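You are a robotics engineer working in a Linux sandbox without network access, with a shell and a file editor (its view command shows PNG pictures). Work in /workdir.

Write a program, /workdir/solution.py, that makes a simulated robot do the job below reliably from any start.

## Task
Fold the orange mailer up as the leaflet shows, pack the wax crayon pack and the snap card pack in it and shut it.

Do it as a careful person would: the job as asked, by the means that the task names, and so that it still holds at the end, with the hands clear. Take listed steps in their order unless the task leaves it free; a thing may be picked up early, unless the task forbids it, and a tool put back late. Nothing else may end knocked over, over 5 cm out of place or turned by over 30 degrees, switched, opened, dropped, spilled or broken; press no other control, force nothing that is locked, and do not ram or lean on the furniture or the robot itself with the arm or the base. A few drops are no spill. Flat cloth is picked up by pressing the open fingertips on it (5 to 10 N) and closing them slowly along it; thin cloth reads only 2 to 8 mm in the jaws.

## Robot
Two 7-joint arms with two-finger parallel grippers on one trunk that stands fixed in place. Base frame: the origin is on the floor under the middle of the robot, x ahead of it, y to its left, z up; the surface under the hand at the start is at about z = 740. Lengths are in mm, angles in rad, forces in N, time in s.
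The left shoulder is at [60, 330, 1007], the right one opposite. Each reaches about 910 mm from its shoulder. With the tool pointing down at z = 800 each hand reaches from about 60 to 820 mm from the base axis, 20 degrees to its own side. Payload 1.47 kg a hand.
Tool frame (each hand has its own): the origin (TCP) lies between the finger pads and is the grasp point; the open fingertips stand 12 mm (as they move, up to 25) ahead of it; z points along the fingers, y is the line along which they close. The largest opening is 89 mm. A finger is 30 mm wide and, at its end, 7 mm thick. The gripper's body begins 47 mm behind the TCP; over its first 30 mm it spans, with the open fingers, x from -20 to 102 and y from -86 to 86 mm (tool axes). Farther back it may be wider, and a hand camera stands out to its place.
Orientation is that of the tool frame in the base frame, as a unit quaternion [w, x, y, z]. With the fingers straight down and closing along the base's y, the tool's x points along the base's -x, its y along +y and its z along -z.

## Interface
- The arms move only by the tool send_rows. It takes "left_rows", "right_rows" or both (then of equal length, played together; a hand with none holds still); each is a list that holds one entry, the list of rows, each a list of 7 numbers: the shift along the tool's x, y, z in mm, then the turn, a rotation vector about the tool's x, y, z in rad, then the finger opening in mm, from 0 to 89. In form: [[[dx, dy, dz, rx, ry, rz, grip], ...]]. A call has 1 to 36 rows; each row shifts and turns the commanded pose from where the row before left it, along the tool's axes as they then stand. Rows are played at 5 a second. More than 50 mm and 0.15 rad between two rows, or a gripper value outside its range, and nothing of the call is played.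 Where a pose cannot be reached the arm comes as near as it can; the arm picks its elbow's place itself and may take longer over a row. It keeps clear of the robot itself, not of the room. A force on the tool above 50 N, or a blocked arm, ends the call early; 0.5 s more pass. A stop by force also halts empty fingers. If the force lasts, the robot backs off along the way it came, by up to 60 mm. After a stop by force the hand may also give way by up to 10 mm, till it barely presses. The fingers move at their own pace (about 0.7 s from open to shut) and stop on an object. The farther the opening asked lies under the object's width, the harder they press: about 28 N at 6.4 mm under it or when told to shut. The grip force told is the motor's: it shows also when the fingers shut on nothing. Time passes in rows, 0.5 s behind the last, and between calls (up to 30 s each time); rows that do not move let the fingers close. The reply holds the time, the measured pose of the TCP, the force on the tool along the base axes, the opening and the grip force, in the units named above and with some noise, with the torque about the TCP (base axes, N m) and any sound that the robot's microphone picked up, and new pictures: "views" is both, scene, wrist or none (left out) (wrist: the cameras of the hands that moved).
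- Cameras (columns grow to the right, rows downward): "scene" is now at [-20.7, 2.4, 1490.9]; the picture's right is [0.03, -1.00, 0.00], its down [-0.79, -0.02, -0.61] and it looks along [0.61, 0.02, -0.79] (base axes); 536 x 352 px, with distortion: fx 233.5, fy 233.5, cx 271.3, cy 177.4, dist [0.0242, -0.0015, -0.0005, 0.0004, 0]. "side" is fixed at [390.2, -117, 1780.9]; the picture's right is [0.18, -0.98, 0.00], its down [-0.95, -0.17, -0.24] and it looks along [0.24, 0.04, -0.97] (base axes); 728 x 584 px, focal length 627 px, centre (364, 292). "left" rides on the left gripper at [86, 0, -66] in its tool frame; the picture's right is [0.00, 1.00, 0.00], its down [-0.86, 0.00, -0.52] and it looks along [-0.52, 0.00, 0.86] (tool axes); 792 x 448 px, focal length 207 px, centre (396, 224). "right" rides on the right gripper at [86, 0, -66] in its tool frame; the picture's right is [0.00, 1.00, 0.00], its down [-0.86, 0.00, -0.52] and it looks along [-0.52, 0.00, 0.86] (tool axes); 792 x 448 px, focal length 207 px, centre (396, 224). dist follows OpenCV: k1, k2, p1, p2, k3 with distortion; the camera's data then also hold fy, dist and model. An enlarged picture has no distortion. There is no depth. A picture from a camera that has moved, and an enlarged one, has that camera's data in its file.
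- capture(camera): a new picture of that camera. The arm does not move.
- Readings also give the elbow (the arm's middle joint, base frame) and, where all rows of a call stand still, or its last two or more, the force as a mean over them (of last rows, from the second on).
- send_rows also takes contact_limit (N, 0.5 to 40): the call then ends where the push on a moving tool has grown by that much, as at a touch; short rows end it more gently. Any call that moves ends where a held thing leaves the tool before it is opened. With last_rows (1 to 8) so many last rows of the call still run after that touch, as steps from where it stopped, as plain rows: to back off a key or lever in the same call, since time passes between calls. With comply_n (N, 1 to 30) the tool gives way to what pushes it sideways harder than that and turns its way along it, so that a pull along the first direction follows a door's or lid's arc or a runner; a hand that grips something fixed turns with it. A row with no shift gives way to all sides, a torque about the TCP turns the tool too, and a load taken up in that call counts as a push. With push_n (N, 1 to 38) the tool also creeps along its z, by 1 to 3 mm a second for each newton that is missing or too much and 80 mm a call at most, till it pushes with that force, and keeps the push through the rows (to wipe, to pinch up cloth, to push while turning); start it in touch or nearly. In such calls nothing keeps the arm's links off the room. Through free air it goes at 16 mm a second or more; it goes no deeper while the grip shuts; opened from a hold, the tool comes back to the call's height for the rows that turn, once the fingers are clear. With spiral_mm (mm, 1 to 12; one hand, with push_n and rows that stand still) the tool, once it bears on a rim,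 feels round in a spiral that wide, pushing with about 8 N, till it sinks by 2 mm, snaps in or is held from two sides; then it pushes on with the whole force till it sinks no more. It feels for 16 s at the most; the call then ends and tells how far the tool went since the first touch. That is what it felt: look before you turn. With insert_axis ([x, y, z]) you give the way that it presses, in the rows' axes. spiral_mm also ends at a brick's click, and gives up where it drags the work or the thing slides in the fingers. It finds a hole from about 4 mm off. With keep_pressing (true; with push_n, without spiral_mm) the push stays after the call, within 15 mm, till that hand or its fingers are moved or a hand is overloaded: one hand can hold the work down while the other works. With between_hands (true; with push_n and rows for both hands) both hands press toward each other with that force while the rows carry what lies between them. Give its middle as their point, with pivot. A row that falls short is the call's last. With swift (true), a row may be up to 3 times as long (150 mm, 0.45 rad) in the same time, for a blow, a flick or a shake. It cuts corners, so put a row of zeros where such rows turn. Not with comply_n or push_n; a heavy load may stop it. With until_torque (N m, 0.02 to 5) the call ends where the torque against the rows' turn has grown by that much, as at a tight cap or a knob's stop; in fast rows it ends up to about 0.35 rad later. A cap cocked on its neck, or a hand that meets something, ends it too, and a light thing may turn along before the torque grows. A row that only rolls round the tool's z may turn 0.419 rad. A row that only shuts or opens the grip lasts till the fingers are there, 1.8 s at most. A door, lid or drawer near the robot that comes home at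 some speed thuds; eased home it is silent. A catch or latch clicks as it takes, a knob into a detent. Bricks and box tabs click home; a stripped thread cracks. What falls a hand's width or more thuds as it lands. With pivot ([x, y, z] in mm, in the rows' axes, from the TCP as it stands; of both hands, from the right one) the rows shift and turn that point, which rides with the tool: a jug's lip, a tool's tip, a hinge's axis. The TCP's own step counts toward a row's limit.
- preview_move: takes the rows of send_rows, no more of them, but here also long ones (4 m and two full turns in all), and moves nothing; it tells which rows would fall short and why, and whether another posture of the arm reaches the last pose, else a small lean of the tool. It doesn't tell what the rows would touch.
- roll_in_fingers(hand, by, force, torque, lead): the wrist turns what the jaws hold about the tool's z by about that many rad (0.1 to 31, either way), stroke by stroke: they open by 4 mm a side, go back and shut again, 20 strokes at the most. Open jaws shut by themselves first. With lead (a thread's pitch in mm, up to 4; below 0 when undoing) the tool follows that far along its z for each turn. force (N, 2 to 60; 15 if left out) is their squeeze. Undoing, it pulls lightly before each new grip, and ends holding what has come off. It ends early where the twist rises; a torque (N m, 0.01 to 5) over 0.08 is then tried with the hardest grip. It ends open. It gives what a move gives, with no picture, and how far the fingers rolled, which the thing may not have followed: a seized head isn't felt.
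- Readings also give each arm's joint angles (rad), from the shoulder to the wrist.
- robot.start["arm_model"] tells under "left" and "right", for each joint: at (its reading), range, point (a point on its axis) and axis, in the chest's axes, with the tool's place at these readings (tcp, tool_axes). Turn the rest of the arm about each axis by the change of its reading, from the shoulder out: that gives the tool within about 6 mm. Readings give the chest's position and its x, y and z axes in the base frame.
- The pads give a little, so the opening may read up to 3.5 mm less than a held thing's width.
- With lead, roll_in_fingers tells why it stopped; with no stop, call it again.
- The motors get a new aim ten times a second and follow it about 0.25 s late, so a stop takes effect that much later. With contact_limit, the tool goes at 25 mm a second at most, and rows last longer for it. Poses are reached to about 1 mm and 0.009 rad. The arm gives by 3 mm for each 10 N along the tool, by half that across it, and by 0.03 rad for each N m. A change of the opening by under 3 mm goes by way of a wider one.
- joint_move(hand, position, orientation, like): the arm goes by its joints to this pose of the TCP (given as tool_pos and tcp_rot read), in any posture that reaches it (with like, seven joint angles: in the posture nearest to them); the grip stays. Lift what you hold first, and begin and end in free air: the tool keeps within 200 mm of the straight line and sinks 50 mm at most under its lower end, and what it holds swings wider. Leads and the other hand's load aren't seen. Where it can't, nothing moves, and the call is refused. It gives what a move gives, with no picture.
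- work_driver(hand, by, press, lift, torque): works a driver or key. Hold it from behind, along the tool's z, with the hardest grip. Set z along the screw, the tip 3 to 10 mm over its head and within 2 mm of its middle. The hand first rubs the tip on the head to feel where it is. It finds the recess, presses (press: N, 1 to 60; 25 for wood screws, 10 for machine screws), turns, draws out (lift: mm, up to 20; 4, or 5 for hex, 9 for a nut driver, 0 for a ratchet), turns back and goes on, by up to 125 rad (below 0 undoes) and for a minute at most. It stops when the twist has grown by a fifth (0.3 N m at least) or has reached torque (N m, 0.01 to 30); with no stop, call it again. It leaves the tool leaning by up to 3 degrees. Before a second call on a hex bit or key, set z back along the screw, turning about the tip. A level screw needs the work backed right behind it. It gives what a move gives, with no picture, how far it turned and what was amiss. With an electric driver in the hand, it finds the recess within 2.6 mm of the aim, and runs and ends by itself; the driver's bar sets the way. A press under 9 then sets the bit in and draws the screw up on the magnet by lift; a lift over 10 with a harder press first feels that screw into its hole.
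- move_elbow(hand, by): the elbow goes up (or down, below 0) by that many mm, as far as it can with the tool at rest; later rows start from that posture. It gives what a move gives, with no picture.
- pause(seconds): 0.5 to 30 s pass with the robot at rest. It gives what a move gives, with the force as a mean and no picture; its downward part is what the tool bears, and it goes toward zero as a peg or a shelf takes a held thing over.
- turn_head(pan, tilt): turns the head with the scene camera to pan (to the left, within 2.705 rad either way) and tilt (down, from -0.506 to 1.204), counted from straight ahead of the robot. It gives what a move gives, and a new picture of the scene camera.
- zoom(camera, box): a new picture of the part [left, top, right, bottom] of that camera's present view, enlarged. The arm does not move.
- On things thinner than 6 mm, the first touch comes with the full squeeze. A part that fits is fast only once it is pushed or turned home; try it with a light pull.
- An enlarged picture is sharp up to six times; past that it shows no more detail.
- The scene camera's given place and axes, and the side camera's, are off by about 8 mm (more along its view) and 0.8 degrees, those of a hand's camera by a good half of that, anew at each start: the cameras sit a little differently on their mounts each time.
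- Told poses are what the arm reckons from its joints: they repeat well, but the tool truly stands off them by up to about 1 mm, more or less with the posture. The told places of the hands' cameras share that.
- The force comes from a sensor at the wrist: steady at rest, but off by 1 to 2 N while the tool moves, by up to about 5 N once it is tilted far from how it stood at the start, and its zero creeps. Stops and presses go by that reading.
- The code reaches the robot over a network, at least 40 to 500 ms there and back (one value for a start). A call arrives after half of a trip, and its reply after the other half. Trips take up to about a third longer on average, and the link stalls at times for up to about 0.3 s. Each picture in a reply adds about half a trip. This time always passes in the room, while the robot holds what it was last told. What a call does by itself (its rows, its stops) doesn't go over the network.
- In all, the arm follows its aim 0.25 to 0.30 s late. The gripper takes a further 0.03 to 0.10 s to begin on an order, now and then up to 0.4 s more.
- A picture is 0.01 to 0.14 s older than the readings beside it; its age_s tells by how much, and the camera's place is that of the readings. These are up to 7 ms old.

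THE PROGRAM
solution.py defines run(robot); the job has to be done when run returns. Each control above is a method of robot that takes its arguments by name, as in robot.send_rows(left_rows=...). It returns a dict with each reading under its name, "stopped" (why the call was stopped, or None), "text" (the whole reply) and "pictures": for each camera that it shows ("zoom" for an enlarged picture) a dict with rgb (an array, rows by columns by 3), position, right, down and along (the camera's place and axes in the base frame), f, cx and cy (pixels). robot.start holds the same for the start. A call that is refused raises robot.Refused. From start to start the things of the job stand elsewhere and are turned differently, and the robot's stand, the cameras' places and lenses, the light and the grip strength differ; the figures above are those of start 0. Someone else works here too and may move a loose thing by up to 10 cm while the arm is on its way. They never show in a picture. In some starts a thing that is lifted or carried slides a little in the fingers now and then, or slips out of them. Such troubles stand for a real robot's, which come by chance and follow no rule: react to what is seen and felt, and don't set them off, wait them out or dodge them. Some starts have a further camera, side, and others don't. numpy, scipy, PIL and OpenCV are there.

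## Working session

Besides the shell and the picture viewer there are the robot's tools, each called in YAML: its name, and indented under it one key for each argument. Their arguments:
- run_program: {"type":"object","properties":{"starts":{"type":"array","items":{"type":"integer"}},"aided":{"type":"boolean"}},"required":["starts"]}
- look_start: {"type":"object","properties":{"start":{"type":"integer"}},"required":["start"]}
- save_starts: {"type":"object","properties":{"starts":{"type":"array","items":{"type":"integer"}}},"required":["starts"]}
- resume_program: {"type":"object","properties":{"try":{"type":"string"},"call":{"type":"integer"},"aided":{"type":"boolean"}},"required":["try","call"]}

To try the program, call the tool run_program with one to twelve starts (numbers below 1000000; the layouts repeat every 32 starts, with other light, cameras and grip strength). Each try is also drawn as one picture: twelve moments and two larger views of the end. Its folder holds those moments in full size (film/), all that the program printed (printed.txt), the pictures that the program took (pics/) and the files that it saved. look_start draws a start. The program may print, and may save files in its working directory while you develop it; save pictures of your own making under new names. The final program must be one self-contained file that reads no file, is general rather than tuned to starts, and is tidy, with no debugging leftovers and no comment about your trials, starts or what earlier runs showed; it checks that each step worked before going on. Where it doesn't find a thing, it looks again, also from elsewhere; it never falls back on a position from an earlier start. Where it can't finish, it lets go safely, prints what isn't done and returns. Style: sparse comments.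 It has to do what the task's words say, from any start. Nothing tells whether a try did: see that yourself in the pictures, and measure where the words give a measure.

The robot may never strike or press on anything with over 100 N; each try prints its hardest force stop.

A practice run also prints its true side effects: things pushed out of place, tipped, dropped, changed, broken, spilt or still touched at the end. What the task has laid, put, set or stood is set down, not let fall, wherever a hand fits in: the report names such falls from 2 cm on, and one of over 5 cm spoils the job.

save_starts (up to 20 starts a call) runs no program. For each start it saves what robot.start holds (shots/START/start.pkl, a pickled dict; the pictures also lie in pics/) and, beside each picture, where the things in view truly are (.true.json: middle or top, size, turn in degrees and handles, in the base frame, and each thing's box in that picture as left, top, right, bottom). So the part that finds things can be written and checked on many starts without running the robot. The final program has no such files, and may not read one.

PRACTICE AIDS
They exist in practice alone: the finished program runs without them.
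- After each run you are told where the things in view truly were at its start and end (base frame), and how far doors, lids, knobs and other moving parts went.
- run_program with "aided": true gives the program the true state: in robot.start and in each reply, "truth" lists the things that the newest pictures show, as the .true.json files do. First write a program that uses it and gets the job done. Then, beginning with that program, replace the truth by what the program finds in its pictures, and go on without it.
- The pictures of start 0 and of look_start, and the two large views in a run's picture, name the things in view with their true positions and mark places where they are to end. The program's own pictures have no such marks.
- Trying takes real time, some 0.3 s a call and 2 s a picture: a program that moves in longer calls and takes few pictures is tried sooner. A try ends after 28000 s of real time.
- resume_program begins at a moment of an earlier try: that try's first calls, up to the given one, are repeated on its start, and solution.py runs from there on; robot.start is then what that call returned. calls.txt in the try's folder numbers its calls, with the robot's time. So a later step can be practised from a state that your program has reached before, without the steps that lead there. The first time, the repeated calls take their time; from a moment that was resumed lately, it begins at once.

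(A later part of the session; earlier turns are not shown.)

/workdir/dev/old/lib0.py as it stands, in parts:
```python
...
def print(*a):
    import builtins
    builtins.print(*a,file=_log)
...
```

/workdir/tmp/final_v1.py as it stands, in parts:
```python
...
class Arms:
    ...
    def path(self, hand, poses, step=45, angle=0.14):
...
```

```bash
cd /workdir && sed -n 1010,1441p solution.py
```

```text
            break
    A.go(hand, *astride(F, (104.5, 15, 90, 30), (104.5, 90, 90, 30), (88, 90, 90, 0)))
    A.go(hand, *landing(by_finger(F, -1, 88, 65.5, 90, 0), 8.5)[2:])
    A.shift(hand, 12 * UP)
    leave_side(A, F, hand)


# Packs

def leaning(way, lean):
    return axes(-UP * cos(lean) + way * sin(lean), way)


def on_pack(pack, middle, way, lean):
    """The pose of a hand that grasps the pack across its width, with the camera toward this way."""
    return at_tip(middle + (4 + 15 * abs(sin(lean))) * UP, leaning(way, lean), pack.size[1])[:2]


def grasp_of(A, hand, pack, lean):
    x, y, yaw = pack.place
    middle, way = np.array([x, y, TABLE]), np.array([cos(yaw), sin(yaw), 0])
    return on_pack(pack, middle, way * np.sign(way @ (middle - A.chains[hand].points[0])), lean)


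def hand_for(pack):
    return 'left' if pack.place[1] > 0 else 'right'


def can_grasp(A, pack, lean):
    chain = A.chains[hand_for(pack)]
    p, R = grasp_of(A, chain.hand, pack, lean)
    spare = 25 * unit((p - chain.points[0]) * (1, 1, 0))
    found = [chain.posture(p + spare + height * UP, R) for height in (0, 110)]
    return all(miss < 2e-3 and joints[5] > 0.25 for joints, miss in found)


def locate(S, pack):
    if pack.find(S.views):
        return
    for x, height in ((S.edge + 150, 300), (S.edge + 300, 330), (S.edge + 40, 330)):
        if pack.find(S.watch(x, height)):
            return
    raise Failure(f"the {pack.name} can't be seen lying on the table")


def pick(A, S, hand, pack, lean):
    """Grasps a pack, looking at it again on the way down until it stays where it is."""
    width = pack.size[1]
    p, R = grasp_of(A, hand, pack, lean)
    A.grip(width + 24, hand)
    A.swing(hand, (p + 110 * UP, R, 0))
    for height in (110, 30, 30, 30, 30):
        A.go(hand, (p + height * UP, R, width + 24))
        if not pack.find([S.view(hand)]):
            A.shift(hand, 45 * UP + 45 * R[:, 0])
            if not pack.find([S.view(hand)]):
                raise Snag(f'the {pack.name} has gone')
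        (before, Q), (p, R) = (p, R), grasp_of(A, hand, pack, lean)
        if R[:, 0] @ Q[:, 0] < 0:
            raise Snag(f'the {pack.name} has been turned')
        if height == 30 and np.linalg.norm(p - before) < 4:
            break
    if A.go(hand, (p + 24 * UP, R, width + 24), (p, R, width + 24), contact_limit=7):
        raise Snag('a finger came down on something')
    A.grip(width - 8, hand)
    check_held(A, hand, pack)


def check_held(A, hand, pack):
    if not -4.5 < A.opening(hand) - pack.size[1] < 4:
        raise Snag(f"the {pack.name} isn't in the fingers")


def set_down(A, hand, pack, p, R):
    grip = A.aim[hand][2]
    if A.aim[hand][0][2] > p[2] + 20:
        A.go(hand, (p + 16 * UP, R, grip), step=30, carrying=True)
    check_held(A, hand, pack)
    A.go(hand, (p - 8 * UP, R, grip), contact_limit=3)
    A.grip(pack.size[1] + 7, hand)


def is_aside(S, place, frames, room=66):
    outline, middle = np.vstack(list(CLOUDS.values()))[::5], (*place[:2], TABLE)
    return (abs(place[1]) > (335 if place[0] > S.edge + 120 else 450)
            and all(np.linalg.norm(outline - F.local(middle), axis=1).min() > room for F in frames))


def draw_near(A, pack):
    """Drags a pack that lies too far away to be grasped, with a fingertip on its top."""
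    hand, top = hand_for(pack), np.array([*pack.place[:2], TABLE + pack.size[2]])
    way = unit((top - A.chains[hand].points[0]) * (1, 1, 0))
    pose = at_tip(top - 12 * way, leaning(way, 62), x=-15)
    A.grip(0, hand)
    A.swing(hand, raised(pose, 70))
    A.press(hand, pose, 7)
    A.shift(hand, -100 * way, step=15)
    A.shift(hand, 90 * UP)


def park(A, S, pack, frames):
    """Moves a pack, just above the table, to a bare place at the side."""
    hand = hand_for(pack)

    def suits(spot):
        moved = copy(pack)
        moved.place = *spot[:2], 0
        return is_aside(S, spot, frames, 76) and S.is_bare(spot, pack) and can_grasp(A, moved, pack.lean)
    spot = next(filter(suits, [np.array([max(S.edge + 135, 605) + x, side_of(hand) * y, TABLE])
                               for y in (410, 380, 450, 490, 540, 590) for x in (0, 60, 110, -60)]), None)
    lean = next((a for a in (0, -15, 15, 30, 45, 55) if can_grasp(A, pack, a)), None)
    if lean is None:
        return draw_near(A, pack)
    if spot is None:
        raise Snag(f'there is no room for the {pack.name} at the side')
    pick(A, S, hand, pack, lean)
    p, R = on_pack(pack, spot, np.array([1, 0, 0]), lean)
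    A.go(hand, A.shifted(hand, 12 * UP), (p + 12 * UP, R, A.aim[hand][2]), step=30, carrying=True)
    set_down(A, hand, pack, p, R)
    A.shift(hand, 110 * UP)


def seat_in_hand(A, S, hand, pack):
    """How far forward and upward of its usual place in the fingers the hand's camera shows the pack."""
    check_held(A, hand, pack)
    view, (p, R) = S.view(hand), A.pose(hand)
    way = unit(R[:, 0] * (1, 1, 0))
    middle, ways = p - on_pack(pack, 0, way, pack.lean)[0], np.array([way, UP])

    def parts(values):
        return [pack.cloud @ axes(UP, way).T @ turn(UP * np.radians(values[2])).T + middle + values[:2] @ ways]
    sighting = Sighting(parts, [view], [pack.mask(view)])
    values = sighting.refine(sighting.search([0, 0, 0], [4, 4, 3]), [8, 8, 5])
    return values[:2]


def stow(A, S, pack, level, way):
    """Lays a pack in the box, coming in low from the side."""
    hand = hand_for(pack)
    F = S.frame().facing([0, -side_of(hand), 0])

    def over(u, z):
        return on_pack(pack, F.point(u, 2, z), F.way(way), pack.lean)

    def carry(*poses):
        A.go(hand, *[(p, R, A.aim[hand][2]) for p, R, *_ in poses], step=30, carrying=True)
    pick(A, S, hand, pack, pack.lean)
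    seat = seat_in_hand(A, S, hand, pack)
    carry(A.shifted(hand, 12 * UP), over(-220, 12))
    try:
        S.glance(other(hand))
        if np.linalg.norm(seat_in_hand(A, S, hand, pack) - seat) > 7:
            raise Snag(f'the {pack.name} has slid in the fingers')
        carry(over(-170, 92), over(0, 92))
        p, R = over(0, level)
        p -= (seat_in_hand(A, S, hand, pack) - seat).clip(-15, (15, 0)) @ [F.way(way), UP]
        carry((p + (92 - level) * UP, R))
        set_down(A, hand, pack, p, R)
    except Snag:
        check_held(A, hand, pack)
        if F.local(A.tip(hand))[0] > -170:
            carry(A.shifted(hand, (over(0, 92)[0] - A.aim[hand][0]) * UP), over(-220, 92))
        set_down(A, hand, pack, *over(-220, 0))
        raise
    A.go(hand, (*over(0, 90), A.aim[hand][2]))
    A.shift(hand, F.way(-230, 0, 30))


def is_packed(S, pack):
    """Whether all views that show the pack show it low inside the box."""
    spots = [view.on_plane(np.argwhere(pack.mask(view))[:, ::-1], TABLE + 30) for view in S.views]
    middles = [S.frame().local(seen.mean(0))[:2] for seen in spots if len(seen) > 200]
    return bool(middles) and (np.abs(middles) < (75, 48)).all()


# Lid

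def on_wing(F, tilt, fold, grip, back=0, lean=15):
    """The pose of a hand that pinches the wing at +u, with the lid tilt degrees past upright."""
    along, inward = F.way(0, -sin(tilt), cos(tilt)), F.way(0, -cos(tilt), -sin(tilt))
    outward = F.way(cos(fold), 0, 0) + inward * sin(fold)
    R = axes(-along * cos(lean) - outward * sin(lean), along * sin(lean) - outward * cos(lean))
    tip = F.point(82, 57, 63.3) + np.interp(lean, (15, 70), (66, 62)) * along
    tip += np.interp(lean, (15, 70), (29, 22)) * outward
    return at_tip(tip - back * R[:, 2], R)[0], R, grip


def behind_box(F, z, v=72):
    """The finger stands behind the back wall, and its knuckle bears on the lid."""
    R = F.tool([-sin(18), sin(10), -cos(18)], [1, 0, 0])
    return at_tip(F.point(-38, v, 63) + (63 - z) * R[:, 2], R)


def flap_point(F, fold, u, d, tilt=49):
    return F.point(u, 57 - 110 * sin(tilt) - d * sin(tilt + fold), 63.3 + 110 * cos(tilt) + d * cos(tilt + fold))


def level_tool(F, a):
    return F.tool([-1, 0, 0], [0, sin(a), -cos(a)])


def on_flap(F, fold, u, grip=0, tilt=49):
    R = level_tool(F, tilt + fold)
    return at_tip(flap_point(F, fold, u, 40, tilt), R)[0], R, grip


def against_flap(F, point):
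    return at_tip(point + F.way(0, -18, 10.5), level_tool(F, 100))


def lid_tilt(S):
    return S.angle('back') + S.angle('lid') - 90


def tuck_wings(A, S):
    """Both hands fold the wings and lower the lid until the wings are between the side walls."""
    sides = {h: side_frame(S, h) for h in HANDS}
    tilt, fold, lean = lid_tilt(S), 0, np.interp(S.values[0], (500, 560), (70, 80))
    if min(S.angle('wing', 1), S.angle('wing', -1)) > 25:
        fold, lean = 50, 15  # folded before and sprung back
    A.grip(44, *HANDS)
    for h in HANDS:
        A.swing(h, on_wing(sides[h], tilt, fold, 44, 80, lean))
    S.glance(*HANDS)
    A.together({h: [on_wing(sides[h], tilt, fold, 44, 0, lean)] for h in HANDS}, step=30)
    A.grip(0, *HANDS)
    if min(map(A.opening, HANDS)) < 1.2:
        raise Snag('the fingers missed a wing')
    S.expect({'lid': 91, 'flap': 88, ('wing', 1): 89, ('wing', -1): 89})
    A.together({h: [on_wing(sides[h], t, fold, 0, 0, lean) for t in steps(tilt, 0, 6)] for h in HANDS})
    for h in HANDS if lean > 15 else ():
        A.grip(16, h)
        A.go(h, *[on_wing(sides[h], 0, 0, 16, 0, a) for a in steps(lean, 15, 8)])
        A.grip(0, h)
    A.together({h: [on_wing(sides[h], 0, w, 0) for w in steps(fold, 93, 6)] for h in HANDS})
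    A.together({h: [on_wing(sides[h], t, np.interp(t, (20, 40), (93, 90)), 0) for t in steps(0, 48, 4)] for h in HANDS})
    let_go_of_wing(A, sides['left'], 'left', 0)
    prop_lid(A, sides['left'])
    A.grip(14, 'right')
    A.go('left', behind_box(sides['left'], 51), step=3)
    let_go_of_wing(A, sides['right'], 'right', 36)


def let_go_of_wing(A, F, hand, grip):
    A.grip(14, hand)
    A.go(hand, on_wing(F, 48, 90, 14, 45), step=15)
    A.shift(hand, F.way(130, 0, 70), grip)


def prop_lid(A, F):
    A.grip(0, 'left')
    A.swing('left', raised(behind_box(F, 60, 110), 110))
    A.go('left', behind_box(F, 68, 82), behind_box(F, 60, 73), behind_box(F, 56), behind_box(F, 54))


def tuck_flap(A, S, tilt):
    """The left hand keeps the lid down while the right one folds the flap and leads it behind the front wall."""
    L, R = (side_frame(S, h) for h in HANDS)
    bent = np.clip(S.angle('flap'), -40, 80)
    S.expect({'lid': 91, 'flap': 88})
    A.grip(36, 'right')
    A.swing('right', on_flap(R, bent, 170, 36, tilt))
    A.go('right', on_flap(R, bent, 60, 36, tilt), step=30)
    A.grip(0, 'right')
    if A.opening('right') < 1.2:
        raise Snag('the fingers missed the flap')
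    A.go('right', *[on_flap(R, f, 60) for f in steps(bent, 91, 7)])
    A.wait(3)
    A.go('right', *[on_flap(R, f, 60) for f in steps(91, 51, 7)])
    A.grip(20, 'right')
    A.go('right', on_flap(R, 51, 100, 20),
         *[against_flap(R, flap_point(R, 25, u, 30)) for u in (100, 100, 48)], step=25)
    A.go('right', *[against_flap(R, flap_point(R, f, 48, np.interp(f, (50, 80), (38, 43)))) for f in steps(40, 128, 7)])
    for k in (1, 2, 3):
        A.together({'left': [behind_box(L, 51 - 7.5 * j) for j in (k - 0.5, k)],
                    'right': [against_flap(R, R.point(48, -30 - 4 * j, 91 - 4.5 * j)) for j in (k - 0.5, k)]})
    A.go('right', A.shifted('right', R.way(0, -22, 3)), A.shifted('right', R.way(130, -22, 20)), step=20)
    A.go('left', A.shifted('left', L.way(0, 10, 20)), A.shifted('left', L.way(60, 30, 120)), step=15)


def press_lid(A, S):
    F = side_frame(S, 'left')
    top = at_tip(F.point(0, -35, 64.5), F.tool(-UP, [1, 0, 0]))
    A.go('left', raised(top, 110), raised(top, 70))
    A.go('left', raised(top, -3), step=8)
    A.go('left', raised(top, 6), raised(top, 12), raised(top, 110), step=15)


# The job

class Job:
    def __init__(self, robot):
        self.A = Arms(robot)
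        self.S = Scene(self.A)
        self.cards = Pack('snap card pack', (82, 56, 19), (255, 315, 0.27, (0.5, -1, 0.5)), 15)
        self.crayons = Pack('wax crayon pack', (95, 52, 18), (138, 200, 0.27, (-1, 0.5, 0.5)), 0)
        self.mishaps = Snag, robot.Refused

    def back_off(self):
        """Lets go and draws both hands back along their fingers and up."""
        A = self.A
        for hand in sorted(HANDS, key=lambda h: A.force(h)[2]):
            try:
                if A.opening(hand) > max(1.2, A.aim[hand][2] + 1):
                    A.grip(min(89, A.opening(hand) + 12), hand)
                if A.tip(hand)[2] < TABLE + 190:
                    A.shift(hand, -60 * A.aim[hand][1][:, 2], step=15)
                    A.shift(hand, max(0, TABLE + 150 - A.tip(hand)[2]) * UP, step=25)
            except self.mishaps:
                pass

    def attempt(self, aim, act):
        try:
            act()
        except self.mishaps as mishap:
            print(f'{aim}: {mishap}')
            self.back_off()
            return False
        return True

    def achieve(self, aim, done, act, tries=4):
        """Acts and looks until the aim is seen to be reached."""
        for _ in range(tries):
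            if done():
                return
            self.attempt(aim, act)
            if not self.attempt(aim, self.S.look):
                self.S.look()
        if not done():
            raise Failure(f'failed to {aim}')

    def clear_away(self, pack, frames):
        """Keeps a pack off the blank's way and out of the hands' room."""
        A, S = self.A, self.S

        def clear():
            locate(S, pack)
            return is_aside(S, pack.place, frames) and can_grasp(A, pack, pack.lean)
        self.achieve(f'move the {pack.name} aside', clear, lambda: park(A, S, pack, frames), 5)

    def bring(self, x, y, yaw, slack, twist=3):
        A, S, goal = self.A, self.S, Frame([x, y, TABLE], yaw)

        def there():
            return abs(S.values[0] - x) < slack and abs(S.values[1] - y) < 25 and abs(wrap(S.values[2] - yaw)) < twist

        def slide():
            if S.angle('front') > 45:
                return slide_by_wall(A, S, goal)
            for pack in (self.cards, self.crayons):
                self.clear_away(pack, plan_stroke(A, S, goal)[0])
            slide_blank(A, S, *plan_stroke(A, S, goal))
        self.achieve('slide the mailer into place', there, slide, 7)

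    def bring_to_bench(self):
        self.bring(max(self.S.edge + 45, 480), 0, -90, 20, 6)

    def fold_walls(self):
        A, S = self.A, self.S
        side = 1 if abs(wrap(S.values[2])) < 90 else -1
        aside = np.interp(S.edge, (310, 360), (-165, -40))  # a near wrist has to stay beside its shoulder
        for wall, fold, x, y, twist in (('front', fold_front, 79, aside, 12), ('back', fold_back, 85, 0, -4)):
            def act():
                self.bring(max(S.edge + x, 394), y * side, -90 + (90 - twist) * side, 5)
                fold(A, S)
            self.achieve(f'fold up the {wall} wall', lambda: S.angle(wall) > 74, act)

    def fold_ears(self):
        A, S = self.A, self.S
        for hand in HANDS[::-1]:
            def act():
                self.bring(max(S.edge + 75, 455), 0, -90, 25)
                fold_ears(A, S, hand)
            self.achieve('fold in the ears',
                         lambda: min(S.angle(ear, -side_of(hand)) for ear in ('front ear', 'back ear')) > 55, act)

    def roll_sides(self):
        A, S = self.A, self.S
        pressed = set()
        for hand in HANDS:
            clicks = A.clicks

            def act():
                self.bring(S.edge + 6, 0, -90, 6)
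                roll_side(A, S, hand)
                pressed.add(hand)

            def done():
                rolled = min(S.angle(part, -side_of(hand)) for part in ('outer', 'top', 'inner')) > 70
                return rolled and (A.clicks > clicks or hand in pressed)
            self.achieve('roll in the side walls', done, act)

    def pack_up(self):
        A, S = self.A, self.S
        self.bring_to_bench()
        for pack, level, way in ((self.cards, CARD, (0, 1, 0)), (self.crayons, CARD + 19, (1, 0, 0))):
            def act():
                self.bring_to_bench()
                locate(S, pack)
                if not can_grasp(A, pack, pack.lean):
                    self.clear_away(pack, [])
                stow(A, S, pack, level, way)
            self.achieve(f'pack the {pack.name}', lambda: is_packed(S, pack), act, 6)

    def shut(self):
        A, S = self.A, self.S

        def act():
            if lid_tilt(S) < 30:
                self.bring_to_bench()
                tuck_wings(A, S)
                tuck_flap(A, S, 49)
            elif lid_tilt(S) < 68:
                prop_lid(A, side_frame(S, 'left'))
                tuck_flap(A, S, lid_tilt(S))
            press_lid(A, S)
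        self.achieve('shut the lid', lambda: S.angle('lid') > 84, act, 4)


def run(robot):
    job = Job(robot)
    stages = [('find the mailer', job.S.survey), ('fold up the walls', job.fold_walls),
              ('fold in the ears', job.fold_ears), ('roll in the side walls', job.roll_sides),
              ('pack both packs', job.pack_up), ('shut the lid', job.shut)]
    for i, (_, stage) in enumerate(stages):
        try:
            stage()
        except (Failure, *job.mishaps) as reason:
            job.back_off()
            print(f'Stopped: {reason}. Not done: {", ".join(name for name, _ in stages[i:])}.')
            return
    print('The mailer is folded, packed and shut.')
```

```bash
cd /workdir && cat > solution.py <<'EOF'
def run(robot):
    s = robot.start
    for h in ('left', 'right'):
        print(h, s[h + '_tool_pos'], s[h + '_contact_force'], s[h + '_opening'], s[h + '_joint angles'])
EOF
for d in runs/075_start1047 runs/075_start1049 runs/074_start1040; do echo $d; awk '{printf "%s:%s:%s ", $1,$2,substr($4,1,4)} NR>115{exit}' $d/calls.txt | cut -c700-; echo; done
grep -h "" runs/07[01]_start*/log.txt 2>/dev/null | grep -i -E "hold|press" | head -30
```

```text
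runs/075_start1047
56:93.6:capt 57:93.9:capt 58:96.0:join 59:98.0:join 60:99.1:send 61:99.3:capt 62:102.7:send 63:103.6:send 64:104.5:send 65:109.6:send 66:113.7:send 67:115.3:send 68:117.5:paus 69:118.4:send 70:120.5:paus 71:121.5:send 72:123.6:paus 73:124.6:send 74:126.8:paus 75:127.7:send 76:129.8:paus 77:133.3:send 78:135.8:send 79:137.6:join 80:139.1:join 81:139.3:capt 82:139.6:capt 83:141.4:send 84:143.8:join 85:144.9:send 86:145.1:capt 87:146.4:send 88:147.7:send 89:149.1:send 90:150.3:send 91:151.7:send 92:153.8:join 93:154.8:join 94:154.9:capt 95:155.2:capt 96:157.0:send 97:158.8:join 98:162.6:join 99:163.8:send 100:163.9:capt 101:167.3:send 102:168.2:send 103:169.2:send 104:177.1:send 105:179.0:send 106:183.5:send 107:185.2:send 108:187.4:paus 109:188.5:send 110:190.7:paus 111:191.6:send 112:193.8:paus 113:194.7:send 114:196.9:paus 115:197.8:send 116:200.2:paus 

runs/075_start1049
3:send 56:116.6:paus 57:117.7:send 58:120.0:paus 59:121.1:send 60:123.4:paus 61:126.3:send 62:128.1:send 63:129.7:join 64:131.6:join 65:131.9:capt 66:132.4:capt 67:134.4:send 68:137.0:join 69:138.2:send 70:138.6:capt 71:140.0:send 72:141.4:send 73:142.9:send 74:144.1:send 75:145.6:send 76:146.7:join 77:148.8:join 78:149.1:capt 79:149.7:capt 80:151.8:send 81:153.8:join 82:157.7:join 83:159.1:send 84:159.4:capt 85:163.1:send 86:164.1:send 87:165.2:send 88:173.2:send 89:175.3:send 90:179.9:send 91:181.8:send 92:184.1:paus 93:185.3:send 94:187.7:paus 95:188.7:send 96:191.0:paus 97:192.1:send 98:194.4:paus 99:195.4:send 100:197.8:paus 101:200.6:send 102:202.4:send 103:204.4:send 104:206.4:join 105:210.3:join 106:210.6:capt 107:211.1:capt 108:213.1:send 109:215.2:join 110:216.4:send 111:216.8:capt 112:218.4:send 113:219.9:send 114:223.5:send 115:225.0:send 116:226.4:send 

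runs/074_start1040
end 56:107.2:paus 57:108.2:send 58:110.4:paus 59:111.3:send 60:113.6:paus 61:116.3:send 62:118.9:send 63:120.7:join 64:122.2:join 65:122.4:capt 66:122.8:capt 67:124.6:send 68:127.0:join 69:128.2:send 70:128.4:capt 71:129.8:send 72:131.2:send 73:132.6:send 74:134.0:send 75:135.3:send 76:137.3:join 77:138.4:join 78:138.6:capt 79:138.9:capt 80:141.5:send 81:143.5:join 82:147.3:join 83:148.7:send 84:148.9:capt 85:152.3:send 86:153.3:send 87:154.3:send 88:162.2:send 89:164.2:send 90:168.8:send 91:170.5:send 92:172.8:paus 93:173.9:send 94:176.2:paus 95:177.1:send 96:179.3:paus 97:180.3:send 98:182.5:paus 99:183.5:send 100:185.7:paus 101:188.6:send 102:190.5:send 103:192.3:send 104:196.1:join 105:197.9:join 106:198.2:capt 107:198.6:capt 108:200.4:send 109:202.4:join 110:203.6:send 111:203.9:capt 112:205.2:send 113:206.6:send 114:210.1:send 115:211.5:send 116:213.0:send 

hold c66 R[39 22 6] F[3 1 20] e11 | 491,41,741 y-167 t0 | 
hold c105 L[19 -24 3] F[3 -2 22] e14 o89.2 | 497,0,741 y176 t0 | 
hold c145 L[-34 2 6] F[-1 -3 21] e13 | 487,0,741 y-90 t0 | 
hold c165 R[34 2 6] F[1 -3 20] e13 | 487,1,741 y-90 t0 | 
hold c199 R[34 1 6] F[2 -4 21] e12 | 418,1,741 y-90 t0 | 
hold c226 L[-35 1 6] F[-2 -4 22] e11 | 420,2,741 y-90 t0 | 
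hold c62 R[39 22 6] F[4 2 22] e12 | 493,41,741 y-169 t0 | 
hold c101 L[19 -25 3] F[3 -1 22] e14 o89.1 | 497,0,741 y176 t0 | 
hold c141 L[-35 1 7] F[-1 -4 21] e13 | 486,1,741 y-90 t0 | 
hold c161 R[35 2 6] F[1 -3 21] e13 | 487,2,741 y-90 t0 | 
hold c195 R[35 1 6] F[2 -4 21] e12 | 418,2,741 y-90 t0 | 
hold c225 L[-35 1 7] F[-1 -3 21] e11 | 418,1,741 y-90 t0 | 
hold c61 L[-39 21 6] F[-3 0 21] e11 | 441,-39,741 y-12 t0 | 
hold c100 R[-19 -24 3] F[-4 -3 24] e14 o89.3 | 447,-1,741 y4 t0 | 
hold c140 L[-35 1 6] F[-2 -4 22] e12 | 454,-2,741 y-90 t0 | 
hold c160 R[35 1 7] F[2 -3 21] e12 | 455,-1,741 y-90 t0 | 
hold c194 R[35 1 7] F[2 -3 21] e11 | 369,1,741 y-90 t0 | 
hold c222 L[-35 1 6] F[-2 -4 21] e11 | 370,1,741 y-90 t0 | 
hold c48 L[-40 22 6] F[-3 1 21] e11 | 440,-39,741 y-13 t0 | 
hold c87 R[-19 -24 3] F[-3 -2 24] e14 o89.1 | 447,1,741 y4 t0 | 
hold c127 L[-34 2 6] F[-1 -2 20] e12 | 457,-1,741 y-90 t0 | 
hold c147 R[35 1 6] F[1 -3 21] e12 | 457,0,741 y-90 t0 | 
hold c181 R[35 1 6] F[1 -2 20] e10 | 366,2,741 y-90 t0 | 
hold c208 L[-35 1 6] F[-2 -2 19] e10 | 367,1,741 y-90 t0 | 
hold c61 R[38 20 6] F[2 2 21] e13 | 394,158,741 y-168 t0 | 
hold c100 L[19 -24 3] F[3 -3 23] e12 o89.6 | 398,0,741 y176 t0 | 
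hold c140 L[-35 1 6] F[-1 -4 20] e12 | 455,-2,741 y-90 t0 | 
hold c160 R[34 1 6] F[3 -4 21] e13 | 457,0,741 y-89 t0 | 
hold c194 R[35 1 6] F[2 -3 21] e10 | 319,0,741 y-90 t0 | 
hold c220 L[-35 1 6] F[-3 -4 24] e10 | 319,-1,741 y-90 t0 | 
```

resume_program:
  try: "075_start1046"
  call: 99

```text
start 1046: the program ran to its end; ended at 194 s after 0 calls; force stops 1, the hardest at 50 N; side effects: gift mailer is still touched; picture: runs/077_start1046/film.png
truly, at the start (base frame, mm): orange mailer middle [596.0, 59.0, 741.0], turned 51.0 degrees; wax crayon pack middle [625.0, 409.0, 749.0], turned 67.0 degrees; orange mailer inside top [593.0, 61.0, 743.0], turned 51.0 degrees; snap card pack middle [450.0, -220.0, 749.0], turned -165.0 degrees; orange mailer left inner wall middle [474.0, -92.0, 741.0], turned to 0.0 degrees (shut 90.0, open 0.0); orange mailer left wall top middle [495.0, -65.0, 741.0], turned to 0.0 degrees (shut 90.0, open 0.0); orange mailer left outer wall middle [517.0, -38.0, 741.0], turned to -0.0 degrees (shut 90.0, open 0.0); orange mailer left back ear middle [456.0, 24.0, 741.0], turned to 0.0 degrees (shut 90.0, open 0.0); orange mailer left front ear middle [591.0, -85.0, 741.0], turned to -0.0 degrees (shut 90.0, open 0.0); orange mailer tuck flap middle [397.0, 221.0, 741.0], turned to -0.0 degrees (shut 90.0, open 0.0); orange mailer lid middle [461.0, 169.0, 741.0], turned to -0.0 degrees (shut 90.0, open 0.0); orange mailer left lid wing middle [394.0, 87.0, 741.0], turned to 0.0 degrees (shut 90.0, open 0.0); orange mailer right lid wing middle [527.0, 251.0, 741.0], turned to 0.0 degrees (shut 90.0, open 0.0); orange mailer back wall middle [528.0, 114.0, 741.0], turned to -0.0 degrees (shut 90.0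, open 0.0); orange mailer front wall middle [664.0, 3.0, 741.0], turned to 0.0 degrees (shut 90.0, open 0.0); orange mailer right back ear middle [602.0, 202.0, 741.0], turned to 0.0 degrees (shut 90.0, open 0.0)
truly, at the end (base frame, mm): orange mailer middle [449.0, 0.0, 741.0], turned 4.0 degrees; wax crayon pack middle [625.0, 409.0, 749.0], turned 67.0 degrees; orange mailer inside top [449.0, 4.0, 743.0], turned 4.0 degrees; snap card pack middle [606.0, -410.0, 749.0], turned -179.0 degrees; orange mailer front wall middle [453.0, -56.0, 773.0], turned to 90.1 degrees (shut 90.0, open 0.0); orange mailer left front ear middle [341.0, -74.0, 772.0], turned to -25.3 degrees (shut 90.0, open 0.0); orange mailer left outer wall middle [324.0, -8.0, 741.0], turned to -0.2 degrees (shut 90.0, open 0.0); orange mailer back wall middle [443.0, 88.0, 742.0], turned to 0.0 degrees (shut 90.0, open 0.0); orange mailer right front ear middle [566.0, -59.0, 772.0], turned to -25.3 degrees (shut 90.0, open 0.0); orange mailer left wall top middle [289.0, -11.0, 741.0], turned to 0.1 degrees (shut 90.0, open 0.0); orange mailer left back ear middle [328.0, 79.0, 742.0], turned to 0.2 degrees (shut 90.0, open 0.0); orange mailer right outer wall middle [574.0, 9.0, 742.0], turned to 0.0 degrees (shut 90.0, open 0.0); orange mailer left lid wing middle [332.0, 168.0, 742.0], turned to 0.0 degrees (shut 90.0, open 0.0); orange mailer tuck flap middle [431.0, 257.0, 742.0], turned to 0.0 degrees (shut 90.0, open 0.0); orange mailer left inner wall middle [255.0, -13.0, 741.0], turned to -0.0 degrees (shut 90.0, open 0.0); orange mailer right back ear middle [557.0, 95.0, 742.0], turned to 0.1 degrees (shut 90.0, open 0.0)
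truly, parts that move: orange mailer left inner wall turns from 90 (shut) to 0 (open) degrees: 0 at the start, 0 to 0 on the way, -0 at the end; orange mailer left wall top turns from 90 (shut) to 0 (open) degrees: 0 at the start, 0 to 0.1 on the way, 0.1 at the end; orange mailer left outer wall turns from 90 (shut) to 0 (open) degrees: -0 at the start, -0.2 to -0 on the way, -0.2 at the end; orange mailer left back ear turns from 90 (shut) to 0 (open) degrees: 0 at the start, 0 to 0.2 on the way, 0.2 at the end; orange mailer left front ear turns from 90 (shut) to 0 (open) degrees: -0 at the start, -25.3 to -0 on the way, -25.3 at the end; orange mailer tuck flap turns from 90 (shut) to 0 (open) degrees: -0 at the start, -0 to -0 on the way, 0 at the end; orange mailer lid turns from 90 (shut) to 0 (open) degrees: -0 at the start, -0 to -0 on the way, -0 at the end; orange mailer left lid wing turns from 90 (shut) to 0 (open) degrees: 0 at the start, 0 to 0 on the way, 0 at the end
left [320.7, 254.5, 868.6] [0.5, 0.9, -0.4] 0.0 [0.082, -0.454, -0.363, 2.887, 0.759, 0.993, -0.693]
right [429.8, -26.0, 754.8] [-6.0, -6.6, 22.2] 89.3 [0.686, 0.398, 0.0, 2.21, 0.009, 0.534, 2.182]
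```

```bash
cd /workdir && cp tmp/final_v1.py solution.py && cmp solution.py tmp/final_v1.py && echo restored
```

```text
restored
```

```bash
cd /workdir && cmp solution.py tmp/final_v1.py && echo final && python3 - <<'EOF'
import glob, os, json
from PIL import Image, ImageDraw
for s in (1038, 1042):
    d=f'runs/074_start{s}/pics/'
    fs=sorted(f for f in glob.glob(d+'*_left.png'))
    fs=fs[-24:-2] if s==1042 else fs[-18:-2]
    W,H=330,187
    cols=6 if s==1042 else 4
    o=Image.new('RGB',(cols*W,((len(fs)+cols-1)//cols)*H))
    for i,f in enumerate(fs):
        m=Image.open(f).convert('RGB').resize((W,H)); ImageDraw.Draw(m).text((3,3),os.path.basename(f),fill=(255,255,0))
        o.paste(m,((i%cols)*W,(i//cols)*H))
    o.save(f'tmp/slips{s}.png')
EOF
```

```text
final
```

View /workdir/tmp/slips1038.png

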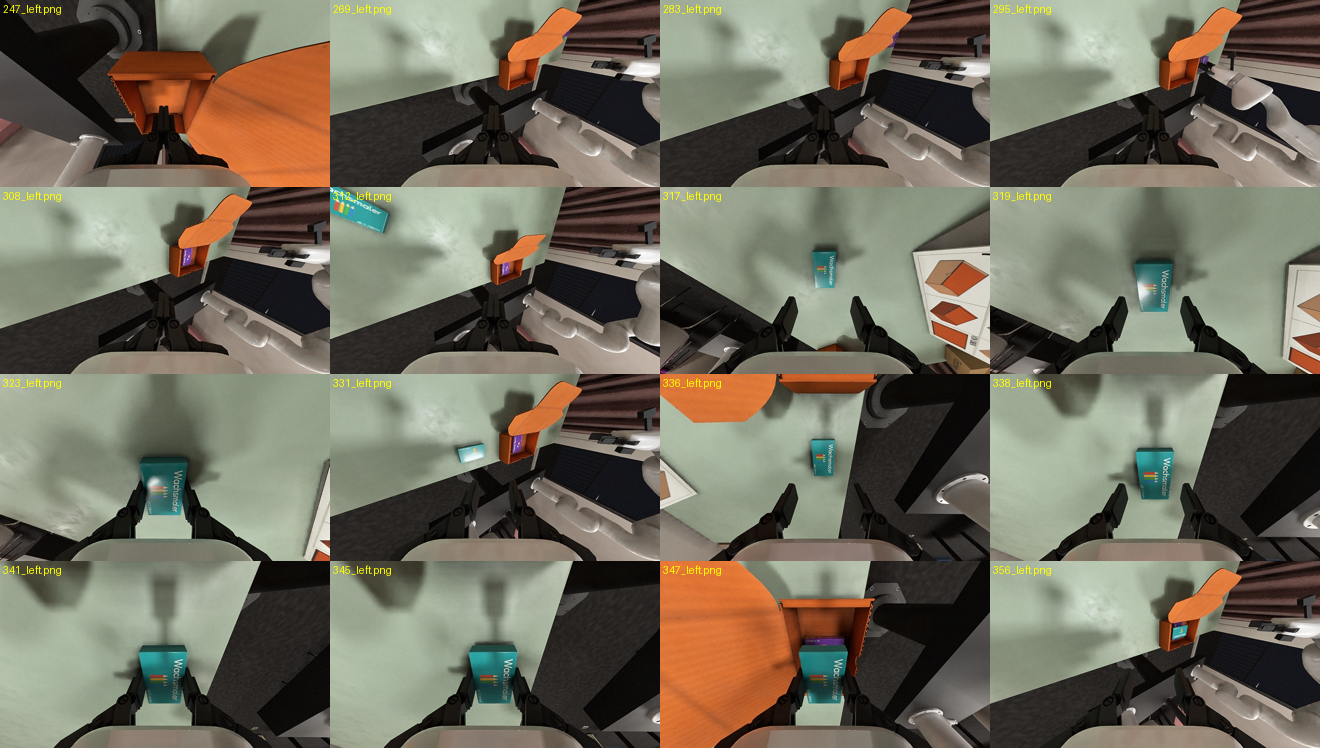

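View /workdir/tmp/slips1042.png

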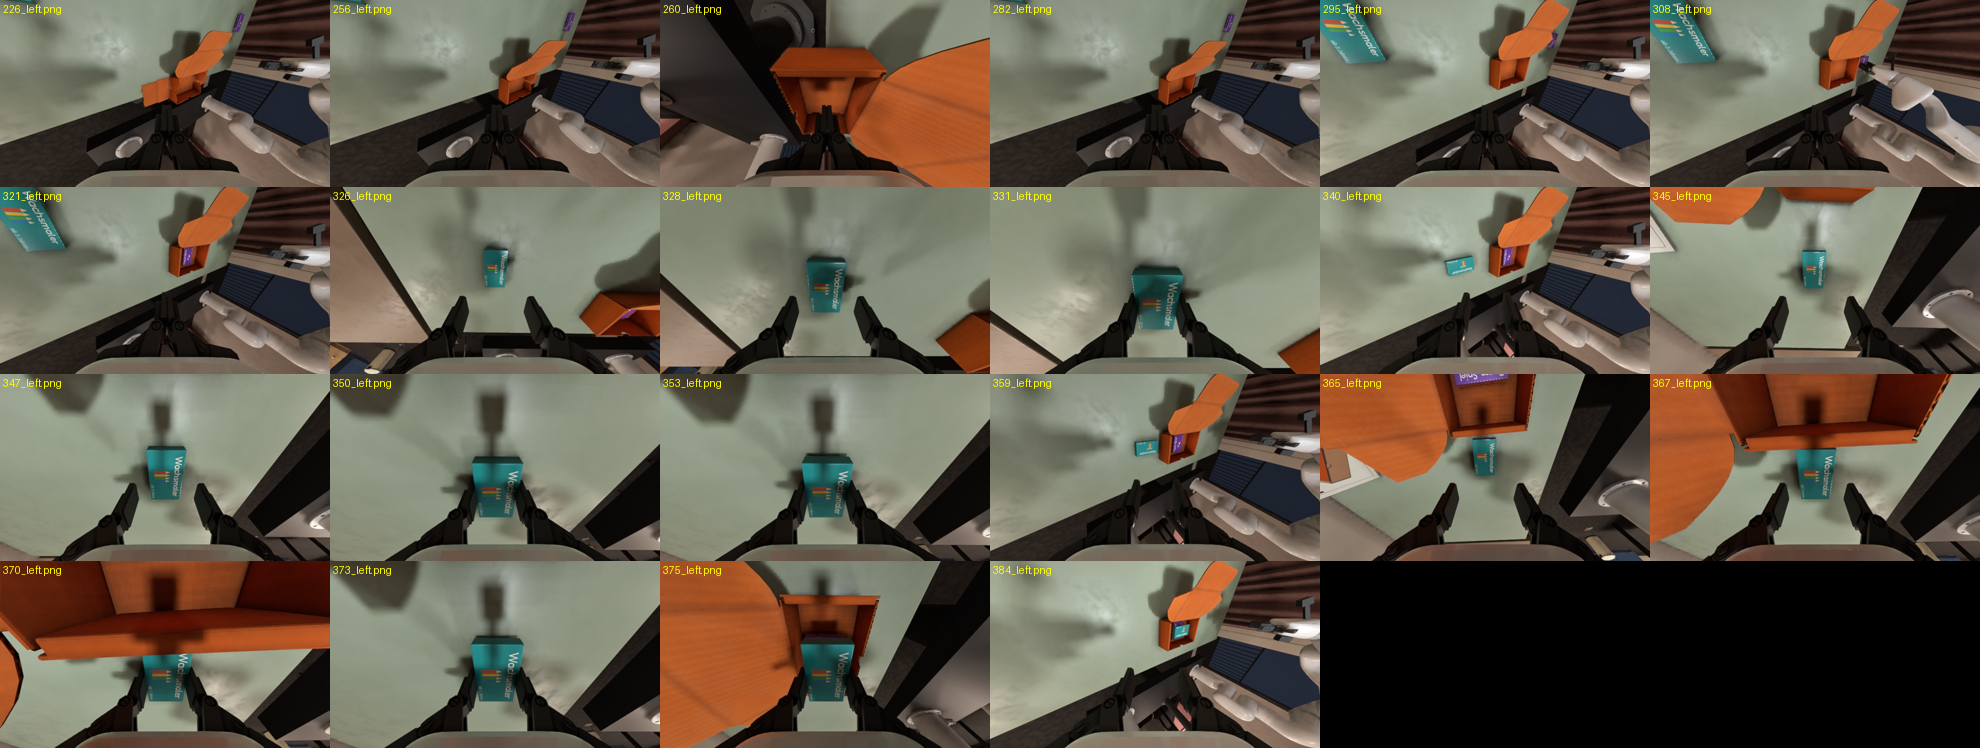

